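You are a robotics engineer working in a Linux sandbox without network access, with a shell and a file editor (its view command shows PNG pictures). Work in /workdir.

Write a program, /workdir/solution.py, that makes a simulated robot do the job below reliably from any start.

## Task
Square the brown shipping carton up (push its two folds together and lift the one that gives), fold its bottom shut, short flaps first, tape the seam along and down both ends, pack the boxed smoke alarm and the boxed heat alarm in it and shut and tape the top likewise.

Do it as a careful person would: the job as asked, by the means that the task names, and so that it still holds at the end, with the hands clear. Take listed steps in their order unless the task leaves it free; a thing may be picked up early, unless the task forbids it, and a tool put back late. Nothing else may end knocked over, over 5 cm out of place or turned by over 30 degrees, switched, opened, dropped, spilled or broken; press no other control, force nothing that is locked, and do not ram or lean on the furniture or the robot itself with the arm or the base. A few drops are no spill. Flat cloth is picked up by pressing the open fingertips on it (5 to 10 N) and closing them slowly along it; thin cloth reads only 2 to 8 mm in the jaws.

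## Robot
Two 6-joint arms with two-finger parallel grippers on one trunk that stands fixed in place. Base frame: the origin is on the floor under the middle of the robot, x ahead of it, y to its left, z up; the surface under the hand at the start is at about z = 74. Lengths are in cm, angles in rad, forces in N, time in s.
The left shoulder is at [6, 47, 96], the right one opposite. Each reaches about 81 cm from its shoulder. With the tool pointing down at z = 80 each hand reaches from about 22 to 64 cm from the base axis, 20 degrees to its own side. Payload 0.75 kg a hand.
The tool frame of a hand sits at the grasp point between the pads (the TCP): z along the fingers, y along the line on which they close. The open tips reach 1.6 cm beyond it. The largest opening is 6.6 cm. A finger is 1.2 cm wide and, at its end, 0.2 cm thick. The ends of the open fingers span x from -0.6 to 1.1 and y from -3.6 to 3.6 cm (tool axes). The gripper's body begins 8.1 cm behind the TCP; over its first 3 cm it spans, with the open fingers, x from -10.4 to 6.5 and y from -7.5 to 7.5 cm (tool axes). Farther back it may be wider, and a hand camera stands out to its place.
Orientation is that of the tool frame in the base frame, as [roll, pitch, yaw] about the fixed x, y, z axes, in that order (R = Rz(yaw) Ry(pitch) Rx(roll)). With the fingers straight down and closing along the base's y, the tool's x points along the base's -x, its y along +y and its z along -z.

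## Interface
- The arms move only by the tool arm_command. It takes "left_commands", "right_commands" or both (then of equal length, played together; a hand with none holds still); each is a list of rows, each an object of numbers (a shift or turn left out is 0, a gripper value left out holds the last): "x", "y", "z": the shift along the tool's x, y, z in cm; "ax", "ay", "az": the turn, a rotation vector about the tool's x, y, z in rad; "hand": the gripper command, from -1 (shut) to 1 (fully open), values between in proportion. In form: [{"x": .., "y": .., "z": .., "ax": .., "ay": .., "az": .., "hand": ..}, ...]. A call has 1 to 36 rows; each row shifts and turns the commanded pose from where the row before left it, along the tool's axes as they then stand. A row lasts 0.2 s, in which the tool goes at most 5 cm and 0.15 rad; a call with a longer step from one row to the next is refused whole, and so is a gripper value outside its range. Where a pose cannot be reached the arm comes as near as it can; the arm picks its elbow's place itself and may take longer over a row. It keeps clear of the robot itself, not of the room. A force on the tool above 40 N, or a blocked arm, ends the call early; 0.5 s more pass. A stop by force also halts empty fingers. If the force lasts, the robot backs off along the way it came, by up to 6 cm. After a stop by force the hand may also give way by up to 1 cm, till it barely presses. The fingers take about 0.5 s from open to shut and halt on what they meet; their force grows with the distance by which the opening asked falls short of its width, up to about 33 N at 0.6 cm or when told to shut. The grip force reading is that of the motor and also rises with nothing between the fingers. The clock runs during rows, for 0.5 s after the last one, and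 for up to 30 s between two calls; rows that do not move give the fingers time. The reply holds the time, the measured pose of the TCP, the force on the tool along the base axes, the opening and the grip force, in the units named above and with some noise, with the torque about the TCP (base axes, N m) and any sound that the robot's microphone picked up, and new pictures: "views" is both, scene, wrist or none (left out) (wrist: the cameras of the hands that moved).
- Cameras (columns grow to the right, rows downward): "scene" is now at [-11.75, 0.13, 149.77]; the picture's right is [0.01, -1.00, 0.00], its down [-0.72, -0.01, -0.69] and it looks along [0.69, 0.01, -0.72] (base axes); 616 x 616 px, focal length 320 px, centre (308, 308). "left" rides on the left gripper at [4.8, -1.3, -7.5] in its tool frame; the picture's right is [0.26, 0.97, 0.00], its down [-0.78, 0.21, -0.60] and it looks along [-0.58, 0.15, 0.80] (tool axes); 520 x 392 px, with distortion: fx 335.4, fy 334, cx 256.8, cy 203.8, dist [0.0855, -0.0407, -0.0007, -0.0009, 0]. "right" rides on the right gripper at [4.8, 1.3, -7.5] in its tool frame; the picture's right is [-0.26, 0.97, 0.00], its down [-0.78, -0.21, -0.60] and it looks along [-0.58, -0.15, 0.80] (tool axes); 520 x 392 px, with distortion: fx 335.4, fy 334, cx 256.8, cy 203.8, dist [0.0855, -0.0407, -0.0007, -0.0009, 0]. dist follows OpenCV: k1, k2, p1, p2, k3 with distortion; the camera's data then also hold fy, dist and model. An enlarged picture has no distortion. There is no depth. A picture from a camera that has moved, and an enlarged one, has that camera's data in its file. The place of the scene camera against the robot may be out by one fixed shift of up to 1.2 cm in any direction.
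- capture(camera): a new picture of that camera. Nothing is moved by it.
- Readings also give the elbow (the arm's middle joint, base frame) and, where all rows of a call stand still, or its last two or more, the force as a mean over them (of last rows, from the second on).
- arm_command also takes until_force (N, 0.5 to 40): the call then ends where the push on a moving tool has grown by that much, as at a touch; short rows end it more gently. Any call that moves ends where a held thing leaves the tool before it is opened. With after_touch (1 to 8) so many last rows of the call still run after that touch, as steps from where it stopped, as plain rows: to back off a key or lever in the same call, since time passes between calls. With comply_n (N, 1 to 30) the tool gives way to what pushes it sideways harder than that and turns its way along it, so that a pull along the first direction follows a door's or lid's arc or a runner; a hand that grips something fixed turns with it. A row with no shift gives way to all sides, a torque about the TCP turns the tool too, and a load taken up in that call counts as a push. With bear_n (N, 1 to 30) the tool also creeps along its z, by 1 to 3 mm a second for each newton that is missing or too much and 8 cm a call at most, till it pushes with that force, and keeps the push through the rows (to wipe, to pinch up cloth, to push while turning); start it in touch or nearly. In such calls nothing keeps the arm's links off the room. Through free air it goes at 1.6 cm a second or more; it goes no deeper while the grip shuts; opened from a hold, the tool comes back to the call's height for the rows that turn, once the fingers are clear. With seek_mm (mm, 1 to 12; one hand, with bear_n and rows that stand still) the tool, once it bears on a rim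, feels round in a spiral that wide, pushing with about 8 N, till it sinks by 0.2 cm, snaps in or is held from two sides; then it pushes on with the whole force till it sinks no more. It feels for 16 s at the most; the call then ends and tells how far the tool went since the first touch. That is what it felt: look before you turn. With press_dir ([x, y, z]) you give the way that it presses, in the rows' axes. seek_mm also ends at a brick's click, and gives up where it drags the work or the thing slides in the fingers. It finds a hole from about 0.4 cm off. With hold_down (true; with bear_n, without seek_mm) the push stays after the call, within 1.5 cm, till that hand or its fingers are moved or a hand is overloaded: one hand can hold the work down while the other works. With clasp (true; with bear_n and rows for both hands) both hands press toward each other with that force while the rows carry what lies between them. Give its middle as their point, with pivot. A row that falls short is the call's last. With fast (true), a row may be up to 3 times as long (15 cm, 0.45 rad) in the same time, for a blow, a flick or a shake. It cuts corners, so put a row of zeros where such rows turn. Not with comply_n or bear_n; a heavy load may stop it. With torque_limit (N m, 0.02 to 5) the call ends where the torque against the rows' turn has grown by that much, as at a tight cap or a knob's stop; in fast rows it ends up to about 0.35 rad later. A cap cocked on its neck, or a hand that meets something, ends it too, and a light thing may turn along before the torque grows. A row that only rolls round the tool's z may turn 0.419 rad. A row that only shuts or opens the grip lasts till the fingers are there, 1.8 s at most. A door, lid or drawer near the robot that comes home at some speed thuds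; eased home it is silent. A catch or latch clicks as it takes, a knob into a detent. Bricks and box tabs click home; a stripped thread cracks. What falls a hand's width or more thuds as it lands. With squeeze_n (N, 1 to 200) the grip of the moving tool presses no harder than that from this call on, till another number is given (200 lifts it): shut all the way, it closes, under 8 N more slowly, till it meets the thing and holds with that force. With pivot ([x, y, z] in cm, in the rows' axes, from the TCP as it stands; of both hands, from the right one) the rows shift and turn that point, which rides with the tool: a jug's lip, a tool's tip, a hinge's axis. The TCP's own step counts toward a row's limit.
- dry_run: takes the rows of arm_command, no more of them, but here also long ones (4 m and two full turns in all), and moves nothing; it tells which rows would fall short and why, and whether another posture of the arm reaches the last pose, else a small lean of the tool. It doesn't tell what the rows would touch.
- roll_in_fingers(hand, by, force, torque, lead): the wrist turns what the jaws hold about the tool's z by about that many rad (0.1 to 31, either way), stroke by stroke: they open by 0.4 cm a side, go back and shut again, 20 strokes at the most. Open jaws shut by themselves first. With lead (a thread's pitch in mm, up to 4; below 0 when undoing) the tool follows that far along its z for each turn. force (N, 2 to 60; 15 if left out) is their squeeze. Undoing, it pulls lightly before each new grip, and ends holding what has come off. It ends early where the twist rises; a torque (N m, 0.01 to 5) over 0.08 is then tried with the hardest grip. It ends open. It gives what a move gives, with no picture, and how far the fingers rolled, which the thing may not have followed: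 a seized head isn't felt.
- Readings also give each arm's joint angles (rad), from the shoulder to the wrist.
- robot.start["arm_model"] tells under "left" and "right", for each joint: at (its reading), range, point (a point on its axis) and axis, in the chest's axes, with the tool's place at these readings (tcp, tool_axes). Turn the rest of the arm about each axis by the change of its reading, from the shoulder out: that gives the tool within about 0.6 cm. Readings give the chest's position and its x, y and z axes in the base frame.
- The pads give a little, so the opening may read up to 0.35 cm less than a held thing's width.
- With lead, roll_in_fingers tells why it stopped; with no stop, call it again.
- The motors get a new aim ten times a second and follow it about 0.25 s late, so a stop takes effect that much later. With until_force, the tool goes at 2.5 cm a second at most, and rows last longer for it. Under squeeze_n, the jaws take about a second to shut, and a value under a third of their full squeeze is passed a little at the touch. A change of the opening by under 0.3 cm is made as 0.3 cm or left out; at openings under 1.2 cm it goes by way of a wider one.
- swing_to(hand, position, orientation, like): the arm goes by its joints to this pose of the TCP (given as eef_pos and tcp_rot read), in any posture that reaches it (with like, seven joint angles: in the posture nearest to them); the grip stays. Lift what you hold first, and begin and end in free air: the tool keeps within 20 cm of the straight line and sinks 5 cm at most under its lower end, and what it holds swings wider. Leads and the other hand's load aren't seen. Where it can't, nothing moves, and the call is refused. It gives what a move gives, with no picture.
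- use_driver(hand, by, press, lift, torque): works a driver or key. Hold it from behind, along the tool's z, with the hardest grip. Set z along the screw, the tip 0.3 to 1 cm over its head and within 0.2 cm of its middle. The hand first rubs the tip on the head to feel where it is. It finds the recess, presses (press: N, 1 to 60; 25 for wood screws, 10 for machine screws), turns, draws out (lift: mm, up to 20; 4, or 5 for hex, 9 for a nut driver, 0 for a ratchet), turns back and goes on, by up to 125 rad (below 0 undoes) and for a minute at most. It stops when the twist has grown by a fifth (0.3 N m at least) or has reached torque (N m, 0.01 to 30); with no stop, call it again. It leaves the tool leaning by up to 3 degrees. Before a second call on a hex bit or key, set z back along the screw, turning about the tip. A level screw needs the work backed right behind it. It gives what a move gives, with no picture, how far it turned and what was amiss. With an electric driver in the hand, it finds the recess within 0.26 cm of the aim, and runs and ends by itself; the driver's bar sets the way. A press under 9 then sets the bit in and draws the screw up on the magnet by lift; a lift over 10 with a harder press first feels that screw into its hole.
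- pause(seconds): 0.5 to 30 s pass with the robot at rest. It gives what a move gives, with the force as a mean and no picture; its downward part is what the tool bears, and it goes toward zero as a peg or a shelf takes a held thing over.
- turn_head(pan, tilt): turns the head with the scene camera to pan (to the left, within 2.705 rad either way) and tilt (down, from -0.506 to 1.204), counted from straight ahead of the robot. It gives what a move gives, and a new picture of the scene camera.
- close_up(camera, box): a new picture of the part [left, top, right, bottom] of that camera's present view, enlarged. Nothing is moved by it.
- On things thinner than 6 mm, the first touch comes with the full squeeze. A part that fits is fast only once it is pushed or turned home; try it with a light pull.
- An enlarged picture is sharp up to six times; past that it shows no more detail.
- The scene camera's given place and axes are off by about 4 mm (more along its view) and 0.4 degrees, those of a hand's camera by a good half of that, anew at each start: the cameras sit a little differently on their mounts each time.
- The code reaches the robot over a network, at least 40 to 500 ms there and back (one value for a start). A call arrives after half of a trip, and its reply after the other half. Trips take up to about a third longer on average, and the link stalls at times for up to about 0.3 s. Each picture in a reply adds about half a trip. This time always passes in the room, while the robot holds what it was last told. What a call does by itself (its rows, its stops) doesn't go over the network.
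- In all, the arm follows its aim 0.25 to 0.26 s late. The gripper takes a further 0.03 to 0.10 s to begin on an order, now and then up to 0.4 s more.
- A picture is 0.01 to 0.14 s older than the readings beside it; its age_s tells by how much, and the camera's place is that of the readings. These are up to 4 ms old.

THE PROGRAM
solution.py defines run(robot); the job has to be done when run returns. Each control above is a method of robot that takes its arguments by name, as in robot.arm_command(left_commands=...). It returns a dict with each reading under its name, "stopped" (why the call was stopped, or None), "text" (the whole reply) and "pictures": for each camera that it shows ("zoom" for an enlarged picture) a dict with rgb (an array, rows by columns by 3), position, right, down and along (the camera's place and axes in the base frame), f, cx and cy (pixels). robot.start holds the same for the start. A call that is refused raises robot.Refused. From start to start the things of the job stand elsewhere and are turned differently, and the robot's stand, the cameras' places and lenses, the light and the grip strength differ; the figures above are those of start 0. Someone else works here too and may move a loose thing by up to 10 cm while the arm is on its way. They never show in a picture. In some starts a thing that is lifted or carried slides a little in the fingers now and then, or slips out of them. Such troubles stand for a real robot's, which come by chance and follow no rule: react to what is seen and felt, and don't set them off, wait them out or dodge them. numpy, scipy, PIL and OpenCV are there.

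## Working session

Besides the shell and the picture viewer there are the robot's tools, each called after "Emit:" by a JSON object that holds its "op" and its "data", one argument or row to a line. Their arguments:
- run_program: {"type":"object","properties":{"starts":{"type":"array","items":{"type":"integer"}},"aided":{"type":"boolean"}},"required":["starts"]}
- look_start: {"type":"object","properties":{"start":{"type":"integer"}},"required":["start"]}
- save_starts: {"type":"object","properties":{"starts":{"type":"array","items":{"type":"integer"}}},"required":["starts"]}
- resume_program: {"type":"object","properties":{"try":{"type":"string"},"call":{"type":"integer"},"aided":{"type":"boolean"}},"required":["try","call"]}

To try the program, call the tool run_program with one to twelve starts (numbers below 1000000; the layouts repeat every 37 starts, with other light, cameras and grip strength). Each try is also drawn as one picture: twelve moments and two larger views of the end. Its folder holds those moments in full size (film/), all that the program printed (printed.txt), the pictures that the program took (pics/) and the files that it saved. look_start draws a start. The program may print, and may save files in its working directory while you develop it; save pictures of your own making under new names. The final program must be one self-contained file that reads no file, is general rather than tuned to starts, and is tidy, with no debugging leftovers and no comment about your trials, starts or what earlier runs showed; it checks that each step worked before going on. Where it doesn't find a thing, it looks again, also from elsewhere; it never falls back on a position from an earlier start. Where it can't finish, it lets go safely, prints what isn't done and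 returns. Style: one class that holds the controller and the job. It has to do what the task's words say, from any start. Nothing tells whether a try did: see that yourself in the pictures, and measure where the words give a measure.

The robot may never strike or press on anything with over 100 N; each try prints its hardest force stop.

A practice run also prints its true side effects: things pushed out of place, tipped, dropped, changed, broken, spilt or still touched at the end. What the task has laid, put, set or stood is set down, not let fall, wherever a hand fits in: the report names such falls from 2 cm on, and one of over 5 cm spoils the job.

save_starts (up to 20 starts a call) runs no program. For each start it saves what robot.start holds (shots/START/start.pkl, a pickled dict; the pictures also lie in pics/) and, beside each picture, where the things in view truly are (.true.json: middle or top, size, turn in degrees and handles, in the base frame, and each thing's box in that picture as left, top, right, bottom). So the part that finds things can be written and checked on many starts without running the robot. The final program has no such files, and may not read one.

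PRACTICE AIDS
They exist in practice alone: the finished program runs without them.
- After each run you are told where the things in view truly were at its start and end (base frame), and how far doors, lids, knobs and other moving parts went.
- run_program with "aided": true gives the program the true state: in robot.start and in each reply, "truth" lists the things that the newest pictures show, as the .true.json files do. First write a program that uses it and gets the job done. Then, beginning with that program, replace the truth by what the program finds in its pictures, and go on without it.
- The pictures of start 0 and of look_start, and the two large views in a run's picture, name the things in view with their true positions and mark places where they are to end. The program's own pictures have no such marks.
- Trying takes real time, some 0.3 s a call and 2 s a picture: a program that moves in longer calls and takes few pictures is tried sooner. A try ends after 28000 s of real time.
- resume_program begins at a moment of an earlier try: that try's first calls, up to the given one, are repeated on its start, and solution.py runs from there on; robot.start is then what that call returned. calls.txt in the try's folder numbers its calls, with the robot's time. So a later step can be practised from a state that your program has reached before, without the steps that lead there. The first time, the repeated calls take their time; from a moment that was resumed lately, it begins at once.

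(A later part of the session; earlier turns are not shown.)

```bash
cd /workdir; cat > mont.py <<'E'
import pickle,cv2,numpy as np,sys
ims=[]
for s in map(int,sys.argv[1:]):
    d=pickle.load(open(f'shots/{s}/start.pkl','rb'))
    im=d['pictures']['scene']['rgb'][:,:,::-1].copy()
    cv2.putText(im,str(s),(10,30),0,1,(0,255,255),2)
    ims.append(im)
while len(ims)%3: ims.append(ims[0]*0)
cv2.imwrite('m.png',np.vstack([np.hstack(ims[i:i+3]) for i in range(0,len(ims),3)]))
E
python3 mont.py 5 6 13 14 16 35; grep -l '"carton leaflet"' shots/*/pics/*.true.json | head -3; python3 - <<'E'
import json,glob
seen=set()
for f in sorted(glob.glob('shots/*/pics/*.true.json')):
    for t in json.load(open(f))['things']:
        if t['name'] in('carton leaflet','brown shipping carton','red tape gun') : print(f,t)
E
```

```text
shots/10/pics/000_left.true.json
shots/10/pics/000_right.true.json
shots/10/pics/000_scene.true.json
shots/1/pics/000_left.true.json {'name': 'brown shipping carton', 'centre': [47.3, -5.0, 74.2], 'size': [24.0, 12.6, 0.4], 'yaw': -95.0, 'tilt': 0, 'foot_top_z': [74.0, 74.3], 'box': [137, 68, 142, 97]}
shots/1/pics/000_left.true.json {'name': 'red tape gun', 'centre': [47.4, -43.8, 76.9], 'size': [30.7, 12.5, 5.8], 'yaw': 5.0, 'tilt': 0, 'foot_top_z': [74.0, 79.8], 'handles': [[38.2, -46.3, 76.9]]}
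shots/1/pics/000_right.true.json {'name': 'brown shipping carton', 'centre': [47.3, -5.0, 74.2], 'size': [24.0, 12.6, 0.4], 'yaw': -95.0, 'tilt': 0, 'foot_top_z': [74.0, 74.3], 'box': [264, 61, 451, 92]}
shots/1/pics/000_right.true.json {'name': 'red tape gun', 'centre': [47.4, -43.8, 76.9], 'size': [30.7, 12.5, 5.8], 'yaw': 5.0, 'tilt': 0, 'foot_top_z': [74.0, 79.8], 'handles': [[38.2, -46.3, 76.9]], 'box': [-20, 164, 62, 249]}
shots/1/pics/000_scene.true.json {'name': 'brown shipping carton', 'centre': [47.3, -5.0, 74.2], 'size': [24.0, 12.6, 0.4], 'yaw': -95.0, 'tilt': 0, 'foot_top_z': [74.0, 74.3]}
shots/1/pics/000_scene.true.json {'name': 'red tape gun', 'centre': [47.4, -43.8, 76.9], 'size': [30.7, 12.5, 5.8], 'yaw': 5.0, 'tilt': 0, 'foot_top_z': [74.0, 79.8], 'handles': [[38.2, -46.3, 76.9]], 'box': [450, 255, 504, 341]}
shots/10/pics/000_left.true.json {'name': 'red tape gun', 'centre': [47.4, -53.8, 76.9], 'size': [30.7, 12.5, 5.8], 'yaw': 5.0, 'tilt': 0, 'foot_top_z': [74.0, 79.8], 'handles': [[38.2, -56.3, 76.9]]}
shots/10/pics/000_left.true.json {'name': 'carton leaflet', 'centre': [78.2, -20.3, 87.3], 'size': [42.0, 19.3, 26.5], 'yaw': -93.0, 'tilt': 0, 'foot_top_z': [74.0, 100.5]}
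shots/10/pics/000_right.true.json {'name': 'red tape gun', 'centre': [47.4, -53.8, 76.9], 'size': [30.7, 12.5, 5.8], 'yaw': 5.0, 'tilt': 0, 'foot_top_z': [74.0, 79.8], 'handles': [[38.2, -56.3, 76.9]], 'box': [-20, 143, 70, 299]}
shots/10/pics/000_right.true.json {'name': 'carton leaflet', 'centre': [78.2, -20.3, 87.3], 'size': [42.0, 19.3, 26.5], 'yaw': -93.0, 'tilt': 0, 'foot_top_z': [74.0, 100.5], 'box': [173, 250, 533, 411]}
shots/10/pics/000_scene.true.json {'name': 'red tape gun', 'centre': [47.4, -53.8, 76.9], 'size': [30.7, 12.5, 5.8], 'yaw': 5.0, 'tilt': 0, 'foot_top_z': [74.0, 79.8], 'handles': [[38.2, -56.3, 76.9]], 'box': [469, 253, 532, 340]}
shots/10/pics/000_scene.true.json {'name': 'carton leaflet', 'centre': [78.2, -20.3, 87.3], 'size': [42.0, 19.3, 26.5], 'yaw': -93.0, 'tilt': 0, 'foot_top_z': [74.0, 100.5], 'box': [323, 153, 451, 253]}
shots/11/pics/000_left.true.json {'name': 'red tape gun', 'centre': [47.4, -53.8, 76.9], 'size': [30.7, 12.5, 5.8], 'yaw': 5.0, 'tilt': 0, 'foot_top_z': [74.0, 79.8], 'handles': [[38.2, -56.3, 76.9]]}
shots/11/pics/000_right.true.json {'name': 'red tape gun', 'centre': [47.4, -53.8, 76.9], 'size': [30.7, 12.5, 5.8], 'yaw': 5.0, 'tilt': 0, 'foot_top_z': [74.0, 79.8], 'handles': [[38.2, -56.3, 76.9]], 'box': [-20, 124, 93, 278]}
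shots/11/pics/000_scene.true.json {'name': 'red tape gun', 'centre': [47.4, -53.8, 76.9], 'size': [30.7, 12.5, 5.8], 'yaw': 5.0, 'tilt': 0, 'foot_top_z': [74.0, 79.8], 'handles': [[38.2, -56.3, 76.9]], 'box': [430, 266, 492, 346]}
shots/12/pics/000_left.true.json {'name': 'brown shipping carton', 'centre': [38.1, -1.4, 74.2], 'size': [24.0, 12.6, 0.4], 'yaw': -72.0, 'tilt': 0, 'foot_top_z': [74.0, 74.3], 'box': [93, -3, 102, 24]}
shots/12/pics/000_left.true.json {'name': 'carton leaflet', 'centre': [74.9, -8.7, 87.3], 'size': [42.0, 19.3, 26.5], 'yaw': -100.0, 'tilt': 0, 'foot_top_z': [74.0, 100.5], 'box': [-12, 234, 99, 412]}
shots/12/pics/000_right.true.json {'name': 'brown shipping carton', 'centre': [38.1, -1.4, 74.2], 'size': [24.0, 12.6, 0.4], 'yaw': -72.0, 'tilt': 0, 'foot_top_z': [74.0, 74.3]}
shots/12/pics/000_right.true.json {'name': 'carton leaflet', 'centre': [74.9, -8.7, 87.3], 'size': [42.0, 19.3, 26.5], 'yaw': -100.0, 'tilt': 0, 'foot_top_z': [74.0, 100.5], 'box': [152, 255, 521, 411]}
shots/12/pics/000_scene.true.json {'name': 'brown shipping carton', 'centre': [38.1, -1.4, 74.2], 'size': [24.0, 12.6, 0.4], 'yaw': -72.0, 'tilt': 0, 'foot_top_z': [74.0, 74.3]}
shots/12/pics/000_scene.true.json {'name': 'carton leaflet', 'centre': [74.9, -8.7, 87.3], 'size': [42.0, 19.3, 26.5], 'yaw': -100.0, 'tilt': 0, 'foot_top_z': [74.0, 100.5], 'box': [307, 196, 433, 295]}
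shots/13/pics/000_left.true.json {'name': 'red tape gun', 'centre': [42.4, -43.8, 76.9], 'size': [30.7, 12.5, 5.8], 'yaw': 5.0, 'tilt': 0, 'foot_top_z': [74.0, 79.8], 'handles': [[33.2, -46.3, 76.9]]}
shots/13/pics/000_right.true.json {'name': 'red tape gun', 'centre': [42.4, -43.8, 76.9], 'size': [30.7, 12.5, 5.8], 'yaw': 5.0, 'tilt': 0, 'foot_top_z': [74.0, 79.8], 'handles': [[33.2, -46.3, 76.9]], 'box': [-20, 123, 93, 283]}
shots/13/pics/000_scene.true.json {'name': 'red tape gun', 'centre': [42.4, -43.8, 76.9], 'size': [30.7, 12.5, 5.8], 'yaw': 5.0, 'tilt': 0, 'foot_top_z': [74.0, 79.8], 'handles': [[33.2, -46.3, 76.9]], 'box': [408, 297, 476, 391]}
shots/15/pics/000_left.true.json {'name': 'brown shipping carton', 'centre': [42.2, -13.6, 74.2], 'size': [24.0, 12.6, 0.4], 'yaw': -95.0, 'tilt': 0, 'foot_top_z': [74.0, 74.3]}
shots/15/pics/000_right.true.json {'name': 'brown shipping carton', 'centre': [42.2, -13.6, 74.2], 'size': [24.0, 12.6, 0.4], 'yaw': -95.0, 'tilt': 0, 'foot_top_z': [74.0, 74.3], 'box': [220, 14, 390, 55]}
shots/15/pics/000_scene.true.json {'name': 'brown shipping carton', 'centre': [42.2, -13.6, 74.2], 'size': [24.0, 12.6, 0.4], 'yaw': -95.0, 'tilt': 0, 'foot_top_z': [74.0, 74.3]}
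shots/16/pics/000_left.true.json {'name': 'carton leaflet', 'centre': [70.1, -18.9, 87.3], 'size': [42.0, 19.3, 26.5], 'yaw': -90.0, 'tilt': 0, 'foot_top_z': [74.0, 100.5]}
shots/16/pics/000_right.true.json {'name': 'carton leaflet', 'centre': [70.1, -18.9, 87.3], 'size': [42.0, 19.3, 26.5], 'yaw': -90.0, 'tilt': 0, 'foot_top_z': [74.0, 100.5], 'box': [222, 177, 533, 411]}
shots/16/pics/000_scene.true.json {'name': 'carton leaflet', 'centre': [70.1, -18.9, 87.3], 'size': [42.0, 19.3, 26.5], 'yaw': -90.0, 'tilt': 0, 'foot_top_z': [74.0, 100.5], 'box': [204, 141, 355, 265]}
shots/17/pics/000_left.true.json {'name': 'brown shipping carton', 'centre': [38.0, -15.0, 74.2], 'size': [24.0, 12.6, 0.4], 'yaw': -77.0, 'tilt': 0, 'foot_top_z': [74.0, 74.3], 'box': [104, 5, 132, 101]}
shots/17/pics/000_right.true.json {'name': 'brown shipping carton', 'centre': [38.0, -15.0, 74.2], 'size': [24.0, 12.6, 0.4], 'yaw': -77.0, 'tilt': 0, 'foot_top_z': [74.0, 74.3]}
shots/17/pics/000_scene.true.json {'name': 'brown shipping carton', 'centre': [38.0, -15.0, 74.2], 'size': [24.0, 12.6, 0.4], 'yaw': -77.0, 'tilt': 0, 'foot_top_z': [74.0, 74.3]}
shots/18/pics/000_left.true.json {'name': 'brown shipping carton', 'centre': [44.0, -5.5, 74.2], 'size': [24.0, 12.6, 0.4], 'yaw': -90.0, 'tilt': 0, 'foot_top_z': [74.0, 74.3], 'box': [26, 74, 182, 205]}
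shots/18/pics/000_right.true.json {'name': 'brown shipping carton', 'centre': [44.0, -5.5, 74.2], 'size': [24.0, 12.6, 0.4], 'yaw': -90.0, 'tilt': 0, 'foot_top_z': [74.0, 74.3], 'box': [266, 15, 469, 66]}
shots/18/pics/000_scene.true.json {'name': 'brown shipping carton', 'centre': [44.0, -5.5, 74.2], 'size': [24.0, 12.6, 0.4], 'yaw': -90.0, 'tilt': 0, 'foot_top_z': [74.0, 74.3]}
shots/19/pics/000_left.true.json {'name': 'carton leaflet', 'centre': [69.6, -18.1, 87.3], 'size': [42.0, 19.3, 26.5], 'yaw': -82.0, 'tilt': 0, 'foot_top_z': [74.0, 100.5]}
shots/19/pics/000_right.true.json {'name': 'carton leaflet', 'centre': [69.6, -18.1, 87.3], 'size': [42.0, 19.3, 26.5], 'yaw': -82.0, 'tilt': 0, 'foot_top_z': [74.0, 100.5], 'box': [131, 215, 512, 411]}
shots/19/pics/000_scene.true.json {'name': 'carton leaflet', 'centre': [69.6, -18.1, 87.3], 'size': [42.0, 19.3, 26.5], 'yaw': -82.0, 'tilt': 0, 'foot_top_z': [74.0, 100.5], 'box': [285, 213, 420, 323]}
shots/2/pics/000_left.true.json {'name': 'brown shipping carton', 'centre': [41.0, -12.9, 74.2], 'size': [24.0, 12.6, 0.4], 'yaw': -94.0, 'tilt': 0, 'foot_top_z': [74.0, 74.3], 'box': [76, 0, 85, 107]}
shots/2/pics/000_left.true.json {'name': 'carton leaflet', 'centre': [73.4, -24.6, 87.3], 'size': [42.0, 19.3, 26.5], 'yaw': -106.0, 'tilt': 0, 'foot_top_z': [74.0, 100.5], 'box': [1, 265, 86, 412]}
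shots/2/pics/000_right.true.json {'name': 'brown shipping carton', 'centre': [41.0, -12.9, 74.2], 'size': [24.0, 12.6, 0.4], 'yaw': -94.0, 'tilt': 0, 'foot_top_z': [74.0, 74.3]}
shots/2/pics/000_right.true.json {'name': 'carton leaflet', 'centre': [73.4, -24.6, 87.3], 'size': [42.0, 19.3, 26.5], 'yaw': -106.0, 'tilt': 0, 'foot_top_z': [74.0, 100.5], 'box': [159, 208, 529, 411]}
shots/2/pics/000_scene.true.json {'name': 'brown shipping carton', 'centre': [41.0, -12.9, 74.2], 'size': [24.0, 12.6, 0.4], 'yaw': -94.0, 'tilt': 0, 'foot_top_z': [74.0, 74.3]}
shots/2/pics/000_scene.true.json {'name': 'carton leaflet', 'centre': [73.4, -24.6, 87.3], 'size': [42.0, 19.3, 26.5], 'yaw': -106.0, 'tilt': 0, 'foot_top_z': [74.0, 100.5], 'box': [307, 240, 416, 326]}
shots/20/pics/000_left.true.json {'name': 'brown shipping carton', 'centre': [45.8, -21.1, 74.2], 'size': [24.0, 12.6, 0.4], 'yaw': -98.0, 'tilt': 0, 'foot_top_z': [74.0, 74.3]}
shots/20/pics/000_right.true.json {'name': 'brown shipping carton', 'centre': [45.8, -21.1, 74.2], 'size': [24.0, 12.6, 0.4], 'yaw': -98.0, 'tilt': 0, 'foot_top_z': [74.0, 74.3], 'box': [232, 84, 372, 172]}
shots/20/pics/000_scene.true.json {'name': 'brown shipping carton', 'centre': [45.8, -21.1, 74.2], 'size': [24.0, 12.6, 0.4], 'yaw': -98.0, 'tilt': 0, 'foot_top_z': [74.0, 74.3]}
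shots/22/pics/000_left.true.json {'name': 'brown shipping carton', 'centre': [47.3, -10.0, 74.2], 'size': [24.0, 12.6, 0.4], 'yaw': -90.0, 'tilt': 0, 'foot_top_z': [74.0, 74.3], 'box': [63, 9, 82, 91]}
shots/22/pics/000_right.true.json {'name': 'brown shipping carton', 'centre': [47.3, -10.0, 74.2], 'size': [24.0, 12.6, 0.4], 'yaw': -90.0, 'tilt': 0, 'foot_top_z': [74.0, 74.3]}
shots/22/pics/000_scene.true.json {'name': 'brown shipping carton', 'centre': [47.3, -10.0, 74.2], 'size': [24.0, 12.6, 0.4], 'yaw': -90.0, 'tilt': 0, 'foot_top_z': [74.0, 74.3]}
shots/23/pics/000_left.true.json {'name': 'carton leaflet', 'centre': [73.7, -15.4, 87.3], 'size': [42.0, 19.3, 26.5], 'yaw': -91.0, 'tilt': 0, 'foot_top_z': [74.0, 100.5]}
shots/23/pics/000_right.true.json {'name': 'carton leaflet', 'centre': [73.7, -15.4, 87.3], 'size': [42.0, 19.3, 26.5], 'yaw': -91.0, 'tilt': 0, 'foot_top_z': [74.0, 100.5], 'box': [195, 218, 533, 411]}
shots/23/pics/000_scene.true.json {'name': 'carton leaflet', 'centre': [73.7, -15.4, 87.3], 'size': [42.0, 19.3, 26.5], 'yaw': -91.0, 'tilt': 0, 'foot_top_z': [74.0, 100.5], 'box': [216, 194, 329, 281]}
shots/24/pics/000_left.true.json {'name': 'carton leaflet', 'centre': [77.8, -34.3, 87.3], 'size': [42.0, 19.3, 26.5], 'yaw': -87.0, 'tilt': 0, 'foot_top_z': [74.0, 100.5]}
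shots/24/pics/000_left.true.json {'name': 'red tape gun', 'centre': [47.4, -58.8, 76.9], 'size': [30.7, 12.5, 5.8], 'yaw': 5.0, 'tilt': 0, 'foot_top_z': [74.0, 79.8], 'handles': [[38.2, -61.3, 76.9]]}
shots/24/pics/000_right.true.json {'name': 'carton leaflet', 'centre': [77.8, -34.3, 87.3], 'size': [42.0, 19.3, 26.5], 'yaw': -87.0, 'tilt': 0, 'foot_top_z': [74.0, 100.5], 'box': [120, 244, 433, 410]}
shots/24/pics/000_right.true.json {'name': 'red tape gun', 'centre': [47.4, -58.8, 76.9], 'size': [30.7, 12.5, 5.8], 'yaw': 5.0, 'tilt': 0, 'foot_top_z': [74.0, 79.8], 'handles': [[38.2, -61.3, 76.9]], 'box': [-20, 176, 47, 249]}
shots/24/pics/000_scene.true.json {'name': 'carton leaflet', 'centre': [77.8, -34.3, 87.3], 'size': [42.0, 19.3, 26.5], 'yaw': -87.0, 'tilt': 0, 'foot_top_z': [74.0, 100.5], 'box': [349, 232, 459, 305]}
shots/24/pics/000_scene.true.json {'name': 'red tape gun', 'centre': [47.4, -58.8, 76.9], 'size': [30.7, 12.5, 5.8], 'yaw': 5.0, 'tilt': 0, 'foot_top_z': [74.0, 79.8], 'handles': [[38.2, -61.3, 76.9]], 'box': [451, 307, 507, 380]}
shots/25/pics/000_left.true.json {'name': 'brown shipping carton', 'centre': [34.1, -13.3, 74.2], 'size': [24.0, 12.6, 0.4], 'yaw': -92.0, 'tilt': 0, 'foot_top_z': [74.0, 74.3], 'box': [123, -2, 137, 72]}
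shots/25/pics/000_left.true.json {'name': 'carton leaflet', 'centre': [75.5, -16.6, 87.3], 'size': [42.0, 19.3, 26.5], 'yaw': -85.0, 'tilt': 0, 'foot_top_z': [74.0, 100.5], 'box': [-21, 246, 158, 412]}
shots/25/pics/000_left.true.json {'name': 'red tape gun', 'centre': [42.4, -53.8, 76.9], 'size': [30.7, 12.5, 5.8], 'yaw': 5.0, 'tilt': 0, 'foot_top_z': [74.0, 79.8], 'handles': [[33.2, -56.3, 76.9]]}
shots/25/pics/000_right.true.json {'name': 'brown shipping carton', 'centre': [34.1, -13.3, 74.2], 'size': [24.0, 12.6, 0.4], 'yaw': -92.0, 'tilt': 0, 'foot_top_z': [74.0, 74.3]}
shots/25/pics/000_right.true.json {'name': 'carton leaflet', 'centre': [75.5, -16.6, 87.3], 'size': [42.0, 19.3, 26.5], 'yaw': -85.0, 'tilt': 0, 'foot_top_z': [74.0, 100.5], 'box': [175, 214, 533, 411]}
shots/25/pics/000_right.true.json {'name': 'red tape gun', 'centre': [42.4, -53.8, 76.9], 'size': [30.7, 12.5, 5.8], 'yaw': 5.0, 'tilt': 0, 'foot_top_z': [74.0, 79.8], 'handles': [[33.2, -56.3, 76.9]], 'box': [-20, 148, 36, 230]}
shots/25/pics/000_scene.true.json {'name': 'brown shipping carton', 'centre': [34.1, -13.3, 74.2], 'size': [24.0, 12.6, 0.4], 'yaw': -92.0, 'tilt': 0, 'foot_top_z': [74.0, 74.3]}
shots/25/pics/000_scene.true.json {'name': 'carton leaflet', 'centre': [75.5, -16.6, 87.3], 'size': [42.0, 19.3, 26.5], 'yaw': -85.0, 'tilt': 0, 'foot_top_z': [74.0, 100.5], 'box': [329, 173, 448, 262]}
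shots/25/pics/000_scene.true.json {'name': 'red tape gun', 'centre': [42.4, -53.8, 76.9], 'size': [30.7, 12.5, 5.8], 'yaw': 5.0, 'tilt': 0, 'foot_top_z': [74.0, 79.8], 'handles': [[33.2, -56.3, 76.9]], 'box': [471, 275, 531, 362]}
shots/26/pics/000_left.true.json {'name': 'brown shipping carton', 'centre': [43.7, -8.4, 74.2], 'size': [24.0, 12.6, 0.4], 'yaw': -79.0, 'tilt': 0, 'foot_top_z': [74.0, 74.3], 'box': [91, 22, 111, 91]}
shots/26/pics/000_right.true.json {'name': 'brown shipping carton', 'centre': [43.7, -8.4, 74.2], 'size': [24.0, 12.6, 0.4], 'yaw': -79.0, 'tilt': 0, 'foot_top_z': [74.0, 74.3]}
shots/26/pics/000_scene.true.json {'name': 'brown shipping carton', 'centre': [43.7, -8.4, 74.2], 'size': [24.0, 12.6, 0.4], 'yaw': -79.0, 'tilt': 0, 'foot_top_z': [74.0, 74.3]}
shots/28/pics/000_left.true.json {'name': 'brown shipping carton', 'centre': [38.1, -9.1, 74.2], 'size': [24.0, 12.6, 0.4], 'yaw': -94.0, 'tilt': 0, 'foot_top_z': [74.0, 74.3], 'box': [102, -3, 114, 99]}
shots/28/pics/000_left.true.json {'name': 'carton leaflet', 'centre': [70.3, -2.2, 87.3], 'size': [42.0, 19.3, 26.5], 'yaw': -74.0, 'tilt': 0, 'foot_top_z': [74.0, 100.5], 'box': [0, 188, 224, 412]}
shots/28/pics/000_right.true.json {'name': 'brown shipping carton', 'centre': [38.1, -9.1, 74.2], 'size': [24.0, 12.6, 0.4], 'yaw': -94.0, 'tilt': 0, 'foot_top_z': [74.0, 74.3]}
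< truncated lines 79-81 >
...let', 'centre': [70.3, -2.2, 87.3], 'size': [42.0, 19.3, 26.5], 'yaw': -74.0, 'tilt': 0, 'foot_top_z': [74.0, 100.5], 'box': [240, 106, 361, 225]}
shots/29/pics/000_left.true.json {'name': 'brown shipping carton', 'centre': [48.2, -25.0, 74.2], 'size': [24.0, 12.6, 0.4], 'yaw': -99.0, 'tilt': 0, 'foot_top_z': [74.0, 74.3], 'box': [81, 75, 88, 103]}
shots/29/pics/000_left.true.json {'name': 'red tape gun', 'centre': [47.4, -63.8, 76.9], 'size': [30.7, 12.5, 5.8], 'yaw': 5.0, 'tilt': 0, 'foot_top_z': [74.0, 79.8], 'handles': [[38.2, -66.3, 76.9]]}
shots/29/pics/000_left.true.json {'name': 'carton leaflet', 'centre': [78.5, -39.4, 87.3], 'size': [42.0, 19.3, 26.5], 'yaw': -90.0, 'tilt': 0, 'foot_top_z': [74.0, 100.5], 'box': [39, 305, 55, 330]}
shots/29/pics/000_right.true.json {'name': 'brown shipping carton', 'centre': [48.2, -25.0, 74.2], 'size': [24.0, 12.6, 0.4], 'yaw': -99.0, 'tilt': 0, 'foot_top_z': [74.0, 74.3]}
shots/29/pics/000_right.true.json {'name': 'red tape gun', 'centre': [47.4, -63.8, 76.9], 'size': [30.7, 12.5, 5.8], 'yaw': 5.0, 'tilt': 0, 'foot_top_z': [74.0, 79.8], 'handles': [[38.2, -66.3, 76.9]], 'box': [-21, 38, 124, 194]}
shots/29/pics/000_right.true.json {'name': 'carton leaflet', 'centre': [78.5, -39.4, 87.3], 'size': [42.0, 19.3, 26.5], 'yaw': -90.0, 'tilt': 0, 'foot_top_z': [74.0, 100.5], 'box': [153, 180, 519, 411]}
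shots/29/pics/000_scene.true.json {'name': 'brown shipping carton', 'centre': [48.2, -25.0, 74.2], 'size': [24.0, 12.6, 0.4], 'yaw': -99.0, 'tilt': 0, 'foot_top_z': [74.0, 74.3]}
shots/29/pics/000_scene.true.json {'name': 'red tape gun', 'centre': [47.4, -63.8, 76.9], 'size': [30.7, 12.5, 5.8], 'yaw': 5.0, 'tilt': 0, 'foot_top_z': [74.0, 79.8], 'handles': [[38.2, -66.3, 76.9]], 'box': [459, 257, 526, 335]}
shots/29/pics/000_scene.true.json {'name': 'carton leaflet', 'centre': [78.5, -39.4, 87.3], 'size': [42.0, 19.3, 26.5], 'yaw': -90.0, 'tilt': 0, 'foot_top_z': [74.0, 100.5], 'box': [334, 172, 460, 265]}
shots/3/pics/000_left.true.json {'name': 'brown shipping carton', 'centre': [39.5, -11.6, 74.2], 'size': [24.0, 12.6, 0.4], 'yaw': -80.0, 'tilt': 0, 'foot_top_z': [74.0, 74.3], 'box': [156, 2, 170, 125]}
shots/3/pics/000_left.true.json {'name': 'carton leaflet', 'centre': [69.8, -7.0, 87.3], 'size': [42.0, 19.3, 26.5], 'yaw': -77.0, 'tilt': 0, 'foot_top_z': [74.0, 100.5], 'box': [11, 210, 226, 412]}
shots/3/pics/000_right.true.json {'name': 'brown shipping carton', 'centre': [39.5, -11.6, 74.2], 'size': [24.0, 12.6, 0.4], 'yaw': -80.0, 'tilt': 0, 'foot_top_z': [74.0, 74.3]}
shots/3/pics/000_right.true.json {'name': 'carton leaflet', 'centre': [69.8, -7.0, 87.3], 'size': [42.0, 19.3, 26.5], 'yaw': -77.0, 'tilt': 0, 'foot_top_z': [74.0, 100.5], 'box': [228, 198, 521, 411]}
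shots/3/pics/000_scene.true.json {'name': 'brown shipping carton', 'centre': [39.5, -11.6, 74.2], 'size': [24.0, 12.6, 0.4], 'yaw': -80.0, 'tilt': 0, 'foot_top_z': [74.0, 74.3]}
shots/3/pics/000_scene.true.json {'name': 'carton leaflet', 'centre': [69.8, -7.0, 87.3], 'size': [42.0, 19.3, 26.5], 'yaw': -77.0, 'tilt': 0, 'foot_top_z': [74.0, 100.5], 'box': [252, 132, 373, 253]}
shots/30/pics/000_left.true.json {'name': 'brown shipping carton', 'centre': [37.5, -16.9, 74.2], 'size': [24.0, 12.6, 0.4], 'yaw': -100.0, 'tilt': 0, 'foot_top_z': [74.0, 74.3], 'box': [57, -4, 74, 98]}
shots/30/pics/000_left.true.json {'name': 'carton leaflet', 'centre': [67.8, -17.9, 87.3], 'size': [42.0, 19.3, 26.5], 'yaw': -94.0, 'tilt': 0, 'foot_top_z': [74.0, 100.5], 'box': [-12, 203, 156, 412]}
shots/30/pics/000_left.true.json {'name': 'red tape gun', 'centre': [42.4, -58.8, 76.9], 'size': [30.7, 12.5, 5.8], 'yaw': 5.0, 'tilt': 0, 'foot_top_z': [74.0, 79.8], 'handles': [[33.2, -61.3, 76.9]]}
shots/30/pics/000_right.true.json {'name': 'brown shipping carton', 'centre': [37.5, -16.9, 74.2], 'size': [24.0, 12.6, 0.4], 'yaw': -100.0, 'tilt': 0, 'foot_top_z': [74.0, 74.3]}
shots/30/pics/000_right.true.json {'name': 'carton leaflet', 'centre': [67.8, -17.9, 87.3], 'size': [42.0, 19.3, 26.5], 'yaw': -94.0, 'tilt': 0, 'foot_top_z': [74.0, 100.5], 'box': [235, 197, 515, 411]}
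shots/30/pics/000_right.true.json {'name': 'red tape gun', 'centre': [42.4, -58.8, 76.9], 'size': [30.7, 12.5, 5.8], 'yaw': 5.0, 'tilt': 0, 'foot_top_z': [74.0, 79.8], 'handles': [[33.2, -61.3, 76.9]], 'box': [-20, 128, 102, 297]}
shots/30/pics/000_scene.true.json {'name': 'brown shipping carton', 'centre': [37.5, -16.9, 74.2], 'size': [24.0, 12.6, 0.4], 'yaw': -100.0, 'tilt': 0, 'foot_top_z': [74.0, 74.3]}
shots/30/pics/000_scene.true.json {'name': 'carton leaflet', 'centre': [67.8, -17.9, 87.3], 'size': [42.0, 19.3, 26.5], 'yaw': -94.0, 'tilt': 0, 'foot_top_z': [74.0, 100.5], 'box': [291, 86, 441, 204]}
shots/30/pics/000_scene.true.json {'name': 'red tape gun', 'centre': [42.4, -58.8, 76.9], 'size': [30.7, 12.5, 5.8], 'yaw': 5.0, 'tilt': 0, 'foot_top_z': [74.0, 79.8], 'handles': [[33.2, -61.3, 76.9]], 'box': [467, 187, 528, 276]}
shots/31/pics/000_left.true.json {'name': 'brown shipping carton', 'centre': [39.0, -5.5, 74.2], 'size': [24.0, 12.6, 0.4], 'yaw': -90.0, 'tilt': 0, 'foot_top_z': [74.0, 74.3], 'box': [104, -3, 112, 69]}
shots/31/pics/000_right.true.json {'name': 'brown shipping carton', 'centre': [39.0, -5.5, 74.2], 'size': [24.0, 12.6, 0.4], 'yaw': -90.0, 'tilt': 0, 'foot_top_z': [74.0, 74.3]}
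shots/31/pics/000_scene.true.json {'name': 'brown shipping carton', 'centre': [39.0, -5.5, 74.2], 'size': [24.0, 12.6, 0.4], 'yaw': -90.0, 'tilt': 0, 'foot_top_z': [74.0, 74.3]}
shots/32/pics/000_left.true.json {'name': 'carton leaflet', 'centre': [72.0, -21.6, 87.3], 'size': [42.0, 19.3, 26.5], 'yaw': -76.0, 'tilt': 0, 'foot_top_z': [74.0, 100.5]}
shots/32/pics/000_left.true.json {'name': 'red tape gun', 'centre': [42.4, -53.8, 76.9], 'size': [30.7, 12.5, 5.8], 'yaw': 5.0, 'tilt': 0, 'foot_top_z': [74.0, 79.8], 'handles': [[33.2, -56.3, 76.9]]}
shots/32/pics/000_right.true.json {'name': 'carton leaflet', 'centre': [72.0, -21.6, 87.3], 'size': [42.0, 19.3, 26.5], 'yaw': -76.0, 'tilt': 0, 'foot_top_z': [74.0, 100.5], 'box': [174, 192, 531, 411]}
shots/32/pics/000_right.true.json {'name': 'red tape gun', 'centre': [42.4, -53.8, 76.9], 'size': [30.7, 12.5, 5.8], 'yaw': 5.0, 'tilt': 0, 'foot_top_z': [74.0, 79.8], 'handles': [[33.2, -56.3, 76.9]], 'box': [-20, 132, 89, 238]}
shots/32/pics/000_scene.true.json {'name': 'carton leaflet', 'centre': [72.0, -21.6, 87.3], 'size': [42.0, 19.3, 26.5], 'yaw': -76.0, 'tilt': 0, 'foot_top_z': [74.0, 100.5], 'box': [251, 106, 370, 220]}
shots/32/pics/000_scene.true.json {'name': 'red tape gun', 'centre': [42.4, -53.8, 76.9], 'size': [30.7, 12.5, 5.8], 'yaw': 5.0, 'tilt': 0, 'foot_top_z': [74.0, 79.8], 'handles': [[33.2, -56.3, 76.9]], 'box': [393, 189, 444, 260]}
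shots/34/pics/000_left.true.json {'name': 'brown shipping carton', 'centre': [37.2, -23.4, 74.2], 'size': [24.0, 12.6, 0.4], 'yaw': -71.0, 'tilt': 0, 'foot_top_z': [74.0, 74.3], 'box': [50, -4, 57, 8]}
shots/34/pics/000_right.true.json {'name': 'brown shipping carton', 'centre': [37.2, -23.4, 74.2], 'size': [24.0, 12.6, 0.4], 'yaw': -71.0, 'tilt': 0, 'foot_top_z': [74.0, 74.3]}
shots/34/pics/000_scene.true.json {'name': 'brown shipping carton', 'centre': [37.2, -23.4, 74.2], 'size': [24.0, 12.6, 0.4], 'yaw': -71.0, 'tilt': 0, 'foot_top_z': [74.0, 74.3]}
shots/35/pics/000_left.true.json {'name': 'brown shipping carton', 'centre': [43.2, -9.6, 74.2], 'size': [24.0, 12.6, 0.4], 'yaw': -118.0, 'tilt': 0, 'foot_top_z': [74.0, 74.3], 'box': [-22, -5, 24, 89]}
shots/35/pics/000_left.true.json {'name': 'carton leaflet', 'centre': [73.0, -7.0, 87.3], 'size': [42.0, 19.3, 26.5], 'yaw': -85.0, 'tilt': 0, 'foot_top_z': [74.0, 100.5], 'box': [-21, 183, 138, 412]}
shots/35/pics/000_right.true.json {'name': 'brown shipping carton', 'centre': [43.2, -9.6, 74.2], 'size': [24.0, 12.6, 0.4], 'yaw': -118.0, 'tilt': 0, 'foot_top_z': [74.0, 74.3], 'box': [242, 15, 422, 172]}
shots/35/pics/000_right.true.json {'name': 'carton leaflet', 'centre': [73.0, -7.0, 87.3], 'size': [42.0, 19.3, 26.5], 'yaw': -85.0, 'tilt': 0, 'foot_top_z': [74.0, 100.5], 'box': [183, 213, 517, 411]}
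shots/35/pics/000_scene.true.json {'name': 'brown shipping carton', 'centre': [43.2, -9.6, 74.2], 'size': [24.0, 12.6, 0.4], 'yaw': -118.0, 'tilt': 0, 'foot_top_z': [74.0, 74.3]}
shots/35/pics/000_scene.true.json {'name': 'carton leaflet', 'centre': [73.0, -7.0, 87.3], 'size': [42.0, 19.3, 26.5], 'yaw': -85.0, 'tilt': 0, 'foot_top_z': [74.0, 100.5], 'box': [264, 128, 398, 231]}
shots/36/pics/000_left.true.json {'name': 'brown shipping carton', 'centre': [41.4, -2.9, 74.2], 'size': [24.0, 12.6, 0.4], 'yaw': -81.0, 'tilt': 0, 'foot_top_z': [74.0, 74.3]}
shots/36/pics/000_right.true.json {'name': 'brown shipping carton', 'centre': [41.4, -2.9, 74.2], 'size': [24.0, 12.6, 0.4], 'yaw': -81.0, 'tilt': 0, 'foot_top_z': [74.0, 74.3], 'box': [268, 23, 417, 86]}
shots/36/pics/000_scene.true.json {'name': 'brown shipping carton', 'centre': [41.4, -2.9, 74.2], 'size': [24.0, 12.6, 0.4], 'yaw': -81.0, 'tilt': 0, 'foot_top_z': [74.0, 74.3]}
shots/4/pics/000_left.true.json {'name': 'brown shipping carton', 'centre': [44.0, -15.5, 74.2], 'size': [24.0, 12.6, 0.4], 'yaw': -90.0, 'tilt': 0, 'foot_top_z': [74.0, 74.3]}
shots/4/pics/000_right.true.json {'name': 'brown shipping carton', 'centre': [44.0, -15.5, 74.2], 'size': [24.0, 12.6, 0.4], 'yaw': -90.0, 'tilt': 0, 'foot_top_z': [74.0, 74.3], 'box': [203, 51, 388, 170]}
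shots/4/pics/000_scene.true.json {'name': 'brown shipping carton', 'centre': [44.0, -15.5, 74.2], 'size': [24.0, 12.6, 0.4], 'yaw': -90.0, 'tilt': 0, 'foot_top_z': [74.0, 74.3]}
shots/5/pics/000_left.true.json {'name': 'brown shipping carton', 'centre': [34.3, -24.0, 74.2], 'size': [24.0, 12.6, 0.4], 'yaw': -62.0, 'tilt': 0, 'foot_top_z': [74.0, 74.3], 'box': [93, -3, 109, 32]}
shots/5/pics/000_left.true.json {'name': 'red tape gun', 'centre': [42.4, -63.8, 76.9], 'size': [30.7, 12.5, 5.8], 'yaw': 5.0, 'tilt': 0, 'foot_top_z': [74.0, 79.8], 'handles': [[33.2, -66.3, 76.9]]}
shots/5/pics/000_left.true.json {'name': 'carton leaflet', 'centre': [72.3, -32.0, 87.3], 'size': [42.0, 19.3, 26.5], 'yaw': -100.0, 'tilt': 0, 'foot_top_z': [74.0, 100.5], 'box': [-21, 254, 107, 412]}
shots/5/pics/000_right.true.json {'name': 'brown shipping carton', 'centre': [34.3, -24.0, 74.2], 'size': [24.0, 12.6, 0.4], 'yaw': -62.0, 'tilt': 0, 'foot_top_z': [74.0, 74.3]}
shots/5/pics/000_right.true.json {'name': 'red tape gun', 'centre': [42.4, -63.8, 76.9], 'size': [30.7, 12.5, 5.8], 'yaw': 5.0, 'tilt': 0, 'foot_top_z': [74.0, 79.8], 'handles': [[33.2, -66.3, 76.9]], 'box': [-21, 39, 124, 199]}
shots/5/pics/000_right.true.json {'name': 'carton leaflet', 'centre': [72.3, -32.0, 87.3], 'size': [42.0, 19.3, 26.5], 'yaw': -100.0, 'tilt': 0, 'foot_top_z': [74.0, 100.5], 'box': [211, 172, 509, 411]}
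shots/5/pics/000_scene.true.json {'name': 'brown shipping carton', 'centre': [34.3, -24.0, 74.2], 'size': [24.0, 12.6, 0.4], 'yaw': -62.0, 'tilt': 0, 'foot_top_z': [74.0, 74.3]}
shots/5/pics/000_scene.true.json {'name': 'red tape gun', 'centre': [42.4, -63.8, 76.9], 'size': [30.7, 12.5, 5.8], 'yaw': 5.0, 'tilt': 0, 'foot_top_z': [74.0, 79.8], 'handles': [[33.2, -66.3, 76.9]], 'box': [418, 248, 481, 318]}
shots/5/pics/000_scene.true.json {'name': 'carton leaflet', 'centre': [72.3, -32.0, 87.3], 'size': [42.0, 19.3, 26.5], 'yaw': -100.0, 'tilt': 0, 'foot_top_z': [74.0, 100.5], 'box': [274, 178, 395, 268]}
shots/6/pics/000_left.true.json {'name': 'brown shipping carton', 'centre': [36.6, -9.8, 74.2], 'size': [24.0, 12.6, 0.4], 'yaw': -82.0, 'tilt': 0, 'foot_top_z': [74.0, 74.3], 'box': [182, -1, 191, 111]}
shots/6/pics/000_left.true.json {'name': 'carton leaflet', 'centre': [65.9, -23.1, 87.3], 'size': [42.0, 19.3, 26.5], 'yaw': -88.0, 'tilt': 0, 'foot_top_z': [74.0, 100.5], 'box': [-21, 188, 149, 412]}
shots/6/pics/000_left.true.json {'name': 'red tape gun', 'centre': [42.4, -53.8, 76.9], 'size': [30.7, 12.5, 5.8], 'yaw': 5.0, 'tilt': 0, 'foot_top_z': [74.0, 79.8], 'handles': [[33.2, -56.3, 76.9]]}
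shots/6/pics/000_right.true.json {'name': 'brown shipping carton', 'centre': [36.6, -9.8, 74.2], 'size': [24.0, 12.6, 0.4], 'yaw': -82.0, 'tilt': 0, 'foot_top_z': [74.0, 74.3]}
shots/6/pics/000_right.true.json {'name': 'carton leaflet', 'centre': [65.9, -23.1, 87.3], 'size': [42.0, 19.3, 26.5], 'yaw': -88.0, 'tilt': 0, 'foot_top_z': [74.0, 100.5], 'box': [117, 185, 514, 411]}
shots/6/pics/000_right.true.json {'name': 'red tape gun', 'centre': [42.4, -53.8, 76.9], 'size': [30.7, 12.5, 5.8], 'yaw': 5.0, 'tilt': 0, 'foot_top_z': [74.0, 79.8], 'handles': [[33.2, -56.3, 76.9]], 'box': [-19, 176, 37, 247]}
shots/6/pics/000_scene.true.json {'name': 'brown shipping carton', 'centre': [36.6, -9.8, 74.2], 'size': [24.0, 12.6, 0.4], 'yaw': -82.0, 'tilt': 0, 'foot_top_z': [74.0, 74.3]}
shots/6/pics/000_scene.true.json {'name': 'carton leaflet', 'centre': [65.9, -23.1, 87.3], 'size': [42.0, 19.3, 26.5], 'yaw': -88.0, 'tilt': 0, 'foot_top_z': [74.0, 100.5], 'box': [328, 227, 442, 307]}
shots/6/pics/000_scene.true.json {'name': 'red tape gun', 'centre': [42.4, -53.8, 76.9], 'size': [30.7, 12.5, 5.8], 'yaw': 5.0, 'tilt': 0, 'foot_top_z': [74.0, 79.8], 'handles': [[33.2, -56.3, 76.9]], 'box': [445, 298, 502, 375]}
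shots/7/pics/000_left.true.json {'name': 'brown shipping carton', 'centre': [46.4, -9.3, 74.2], 'size': [24.0, 12.6, 0.4], 'yaw': -88.0, 'tilt': 0, 'foot_top_z': [74.0, 74.3]}
shots/7/pics/000_right.true.json {'name': 'brown shipping carton', 'centre': [46.4, -9.3, 74.2], 'size': [24.0, 12.6, 0.4], 'yaw': -88.0, 'tilt': 0, 'foot_top_z': [74.0, 74.3], 'box': [250, 92, 391, 135]}
shots/7/pics/000_scene.true.json {'name': 'brown shipping carton', 'centre': [46.4, -9.3, 74.2], 'size': [24.0, 12.6, 0.4], 'yaw': -88.0, 'tilt': 0, 'foot_top_z': [74.0, 74.3]}
shots/8/pics/000_left.true.json {'name': 'brown shipping carton', 'centre': [43.1, -10.9, 74.2], 'size': [24.0, 12.6, 0.4], 'yaw': -87.0, 'tilt': 0, 'foot_top_z': [74.0, 74.3]}
shots/8/pics/000_right.true.json {'name': 'brown shipping carton', 'centre': [43.1, -10.9, 74.2], 'size': [24.0, 12.6, 0.4], 'yaw': -87.0, 'tilt': 0, 'foot_top_z': [74.0, 74.3], 'box': [243, 76, 386, 118]}
shots/8/pics/000_scene.true.json {'name': 'brown shipping carton', 'centre': [43.1, -10.9, 74.2], 'size': [24.0, 12.6, 0.4], 'yaw': -87.0, 'tilt': 0, 'foot_top_z': [74.0, 74.3]}
shots/9/pics/000_left.true.json {'name': 'brown shipping carton', 'centre': [46.1, -9.7, 74.2], 'size': [24.0, 12.6, 0.4], 'yaw': -98.0, 'tilt': 0, 'foot_top_z': [74.0, 74.3]}
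shots/9/pics/000_right.true.json {'name': 'brown shipping carton', 'centre': [46.1, -9.7, 74.2], 'size': [24.0, 12.6, 0.4], 'yaw': -98.0, 'tilt': 0, 'foot_top_z': [74.0, 74.3], 'box': [216, 66, 390, 101]}
shots/9/pics/000_scene.true.json {'name': 'brown shipping carton', 'centre': [46.1, -9.7, 74.2], 'size': [24.0, 12.6, 0.4], 'yaw': -98.0, 'tilt': 0, 'foot_top_z': [74.0, 74.3]}
```

View /workdir/m.png

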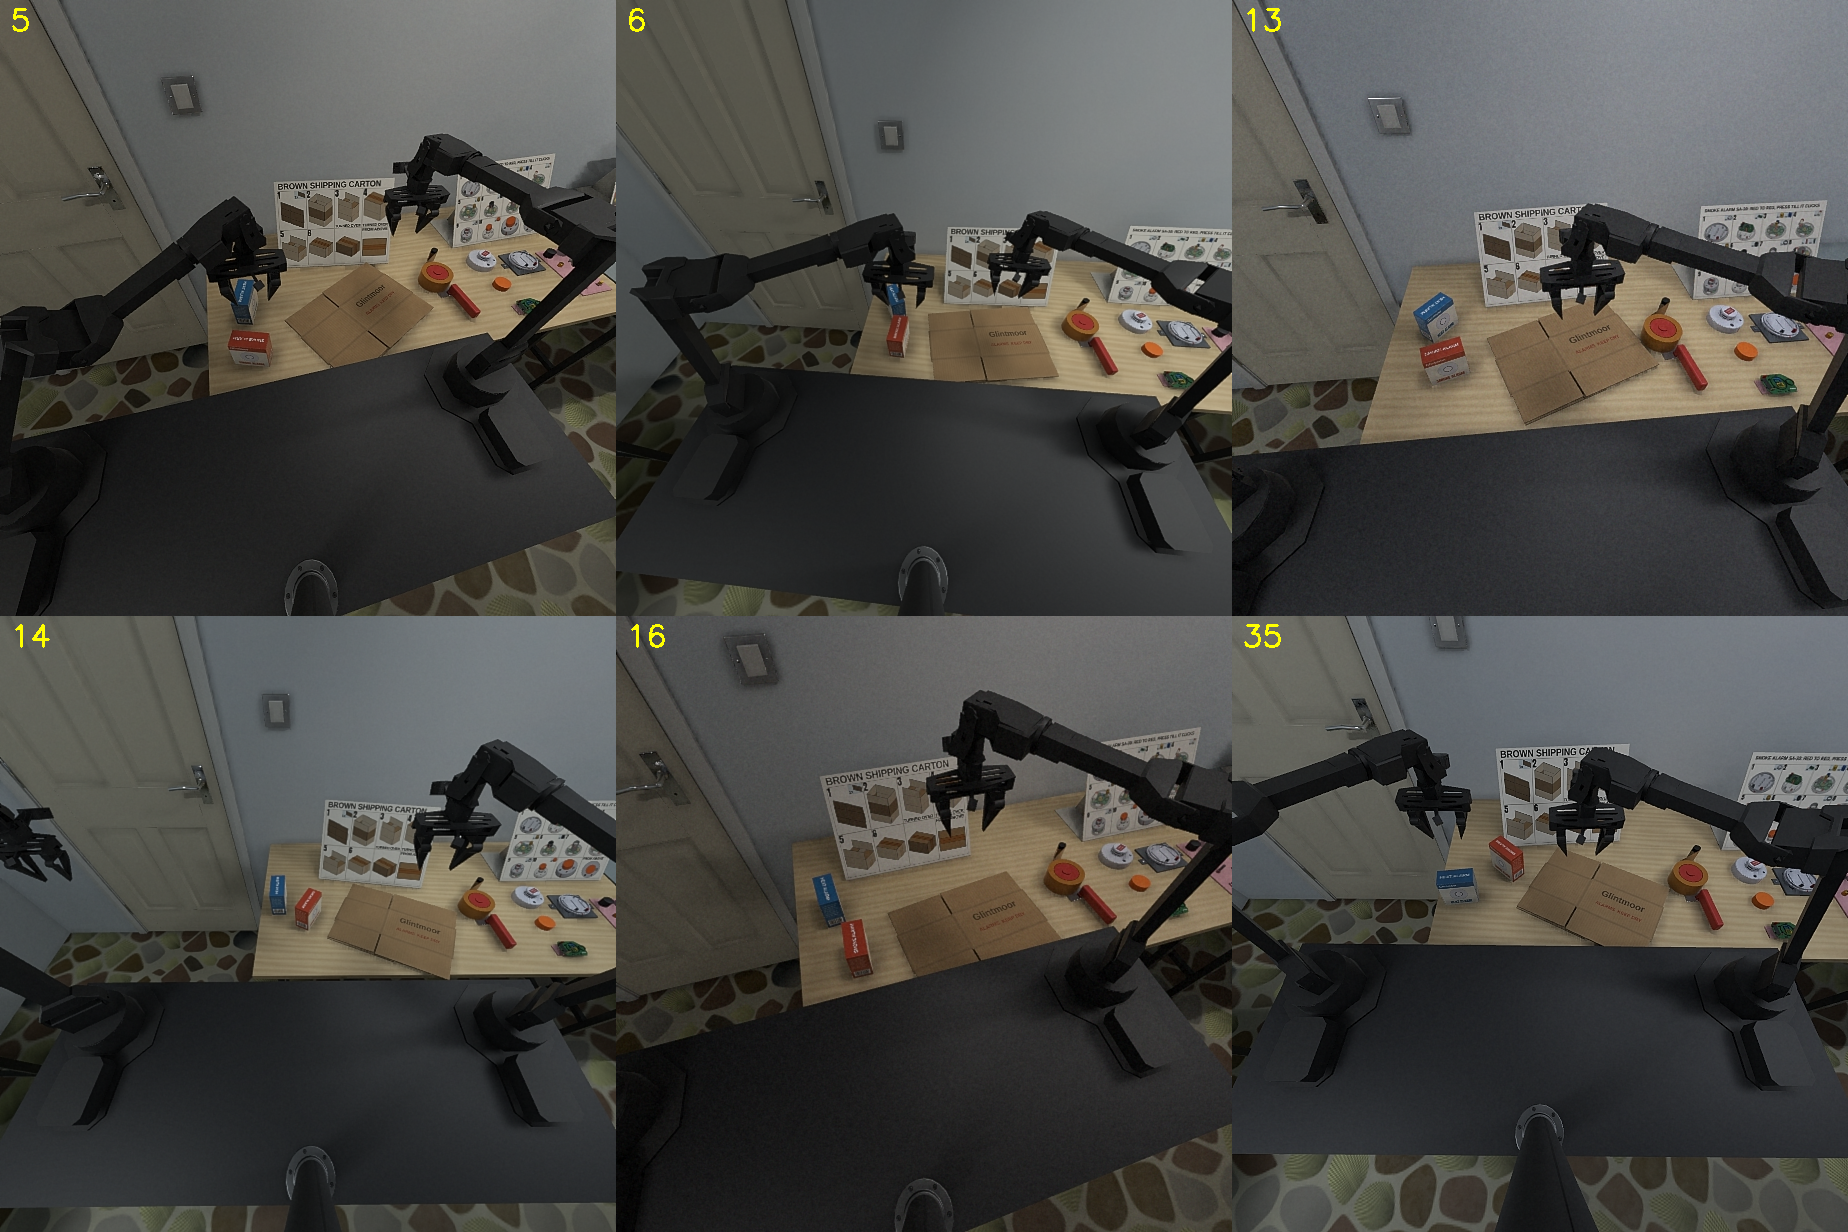

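```bash
cd /workdir; cat > solution.py <<'E'
import numpy as np, cv2, json
from scipy.spatial.transform import Rotation as Rot
def save(name,p):
    cv2.imwrite(name+'.png',p['rgb'][:,:,::-1])
def run(robot):
    r=robot.swing_to(hand='right',position=[25,-75,110],orientation=[np.pi,0,np.pi])
    print(r['text'])
    r=robot.capture(camera='scene'); save('a_scene',r['pictures']['scene'])
    print(r['text'][:1500])
    for n,b in dict(leaf=[300,190,445,300],leaf1=[305,205,375,255],leaf2=[370,205,440,255],leaf3=[305,245,375,295],leaf4=[370,245,440,295],gun=[450,280,580,410],cart=[300,290,480,430],boxes=[200,290,320,410]).items():
        r=robot.close_up(camera='scene',box=b); save('a_'+n,r['pictures']['zoom'])
    print({k:v for k,v in r['pictures']['zoom'].items() if k!='rgb'},r['pictures']['zoom']['rgb'].shape)
    print(json.dumps(r.get('truth')))
    r=robot.turn_head(pan=-0.6,tilt=0.8); save('a_scene2',r['pictures']['scene'])
    print(dir(robot))
E
```

```text
(no output)
```

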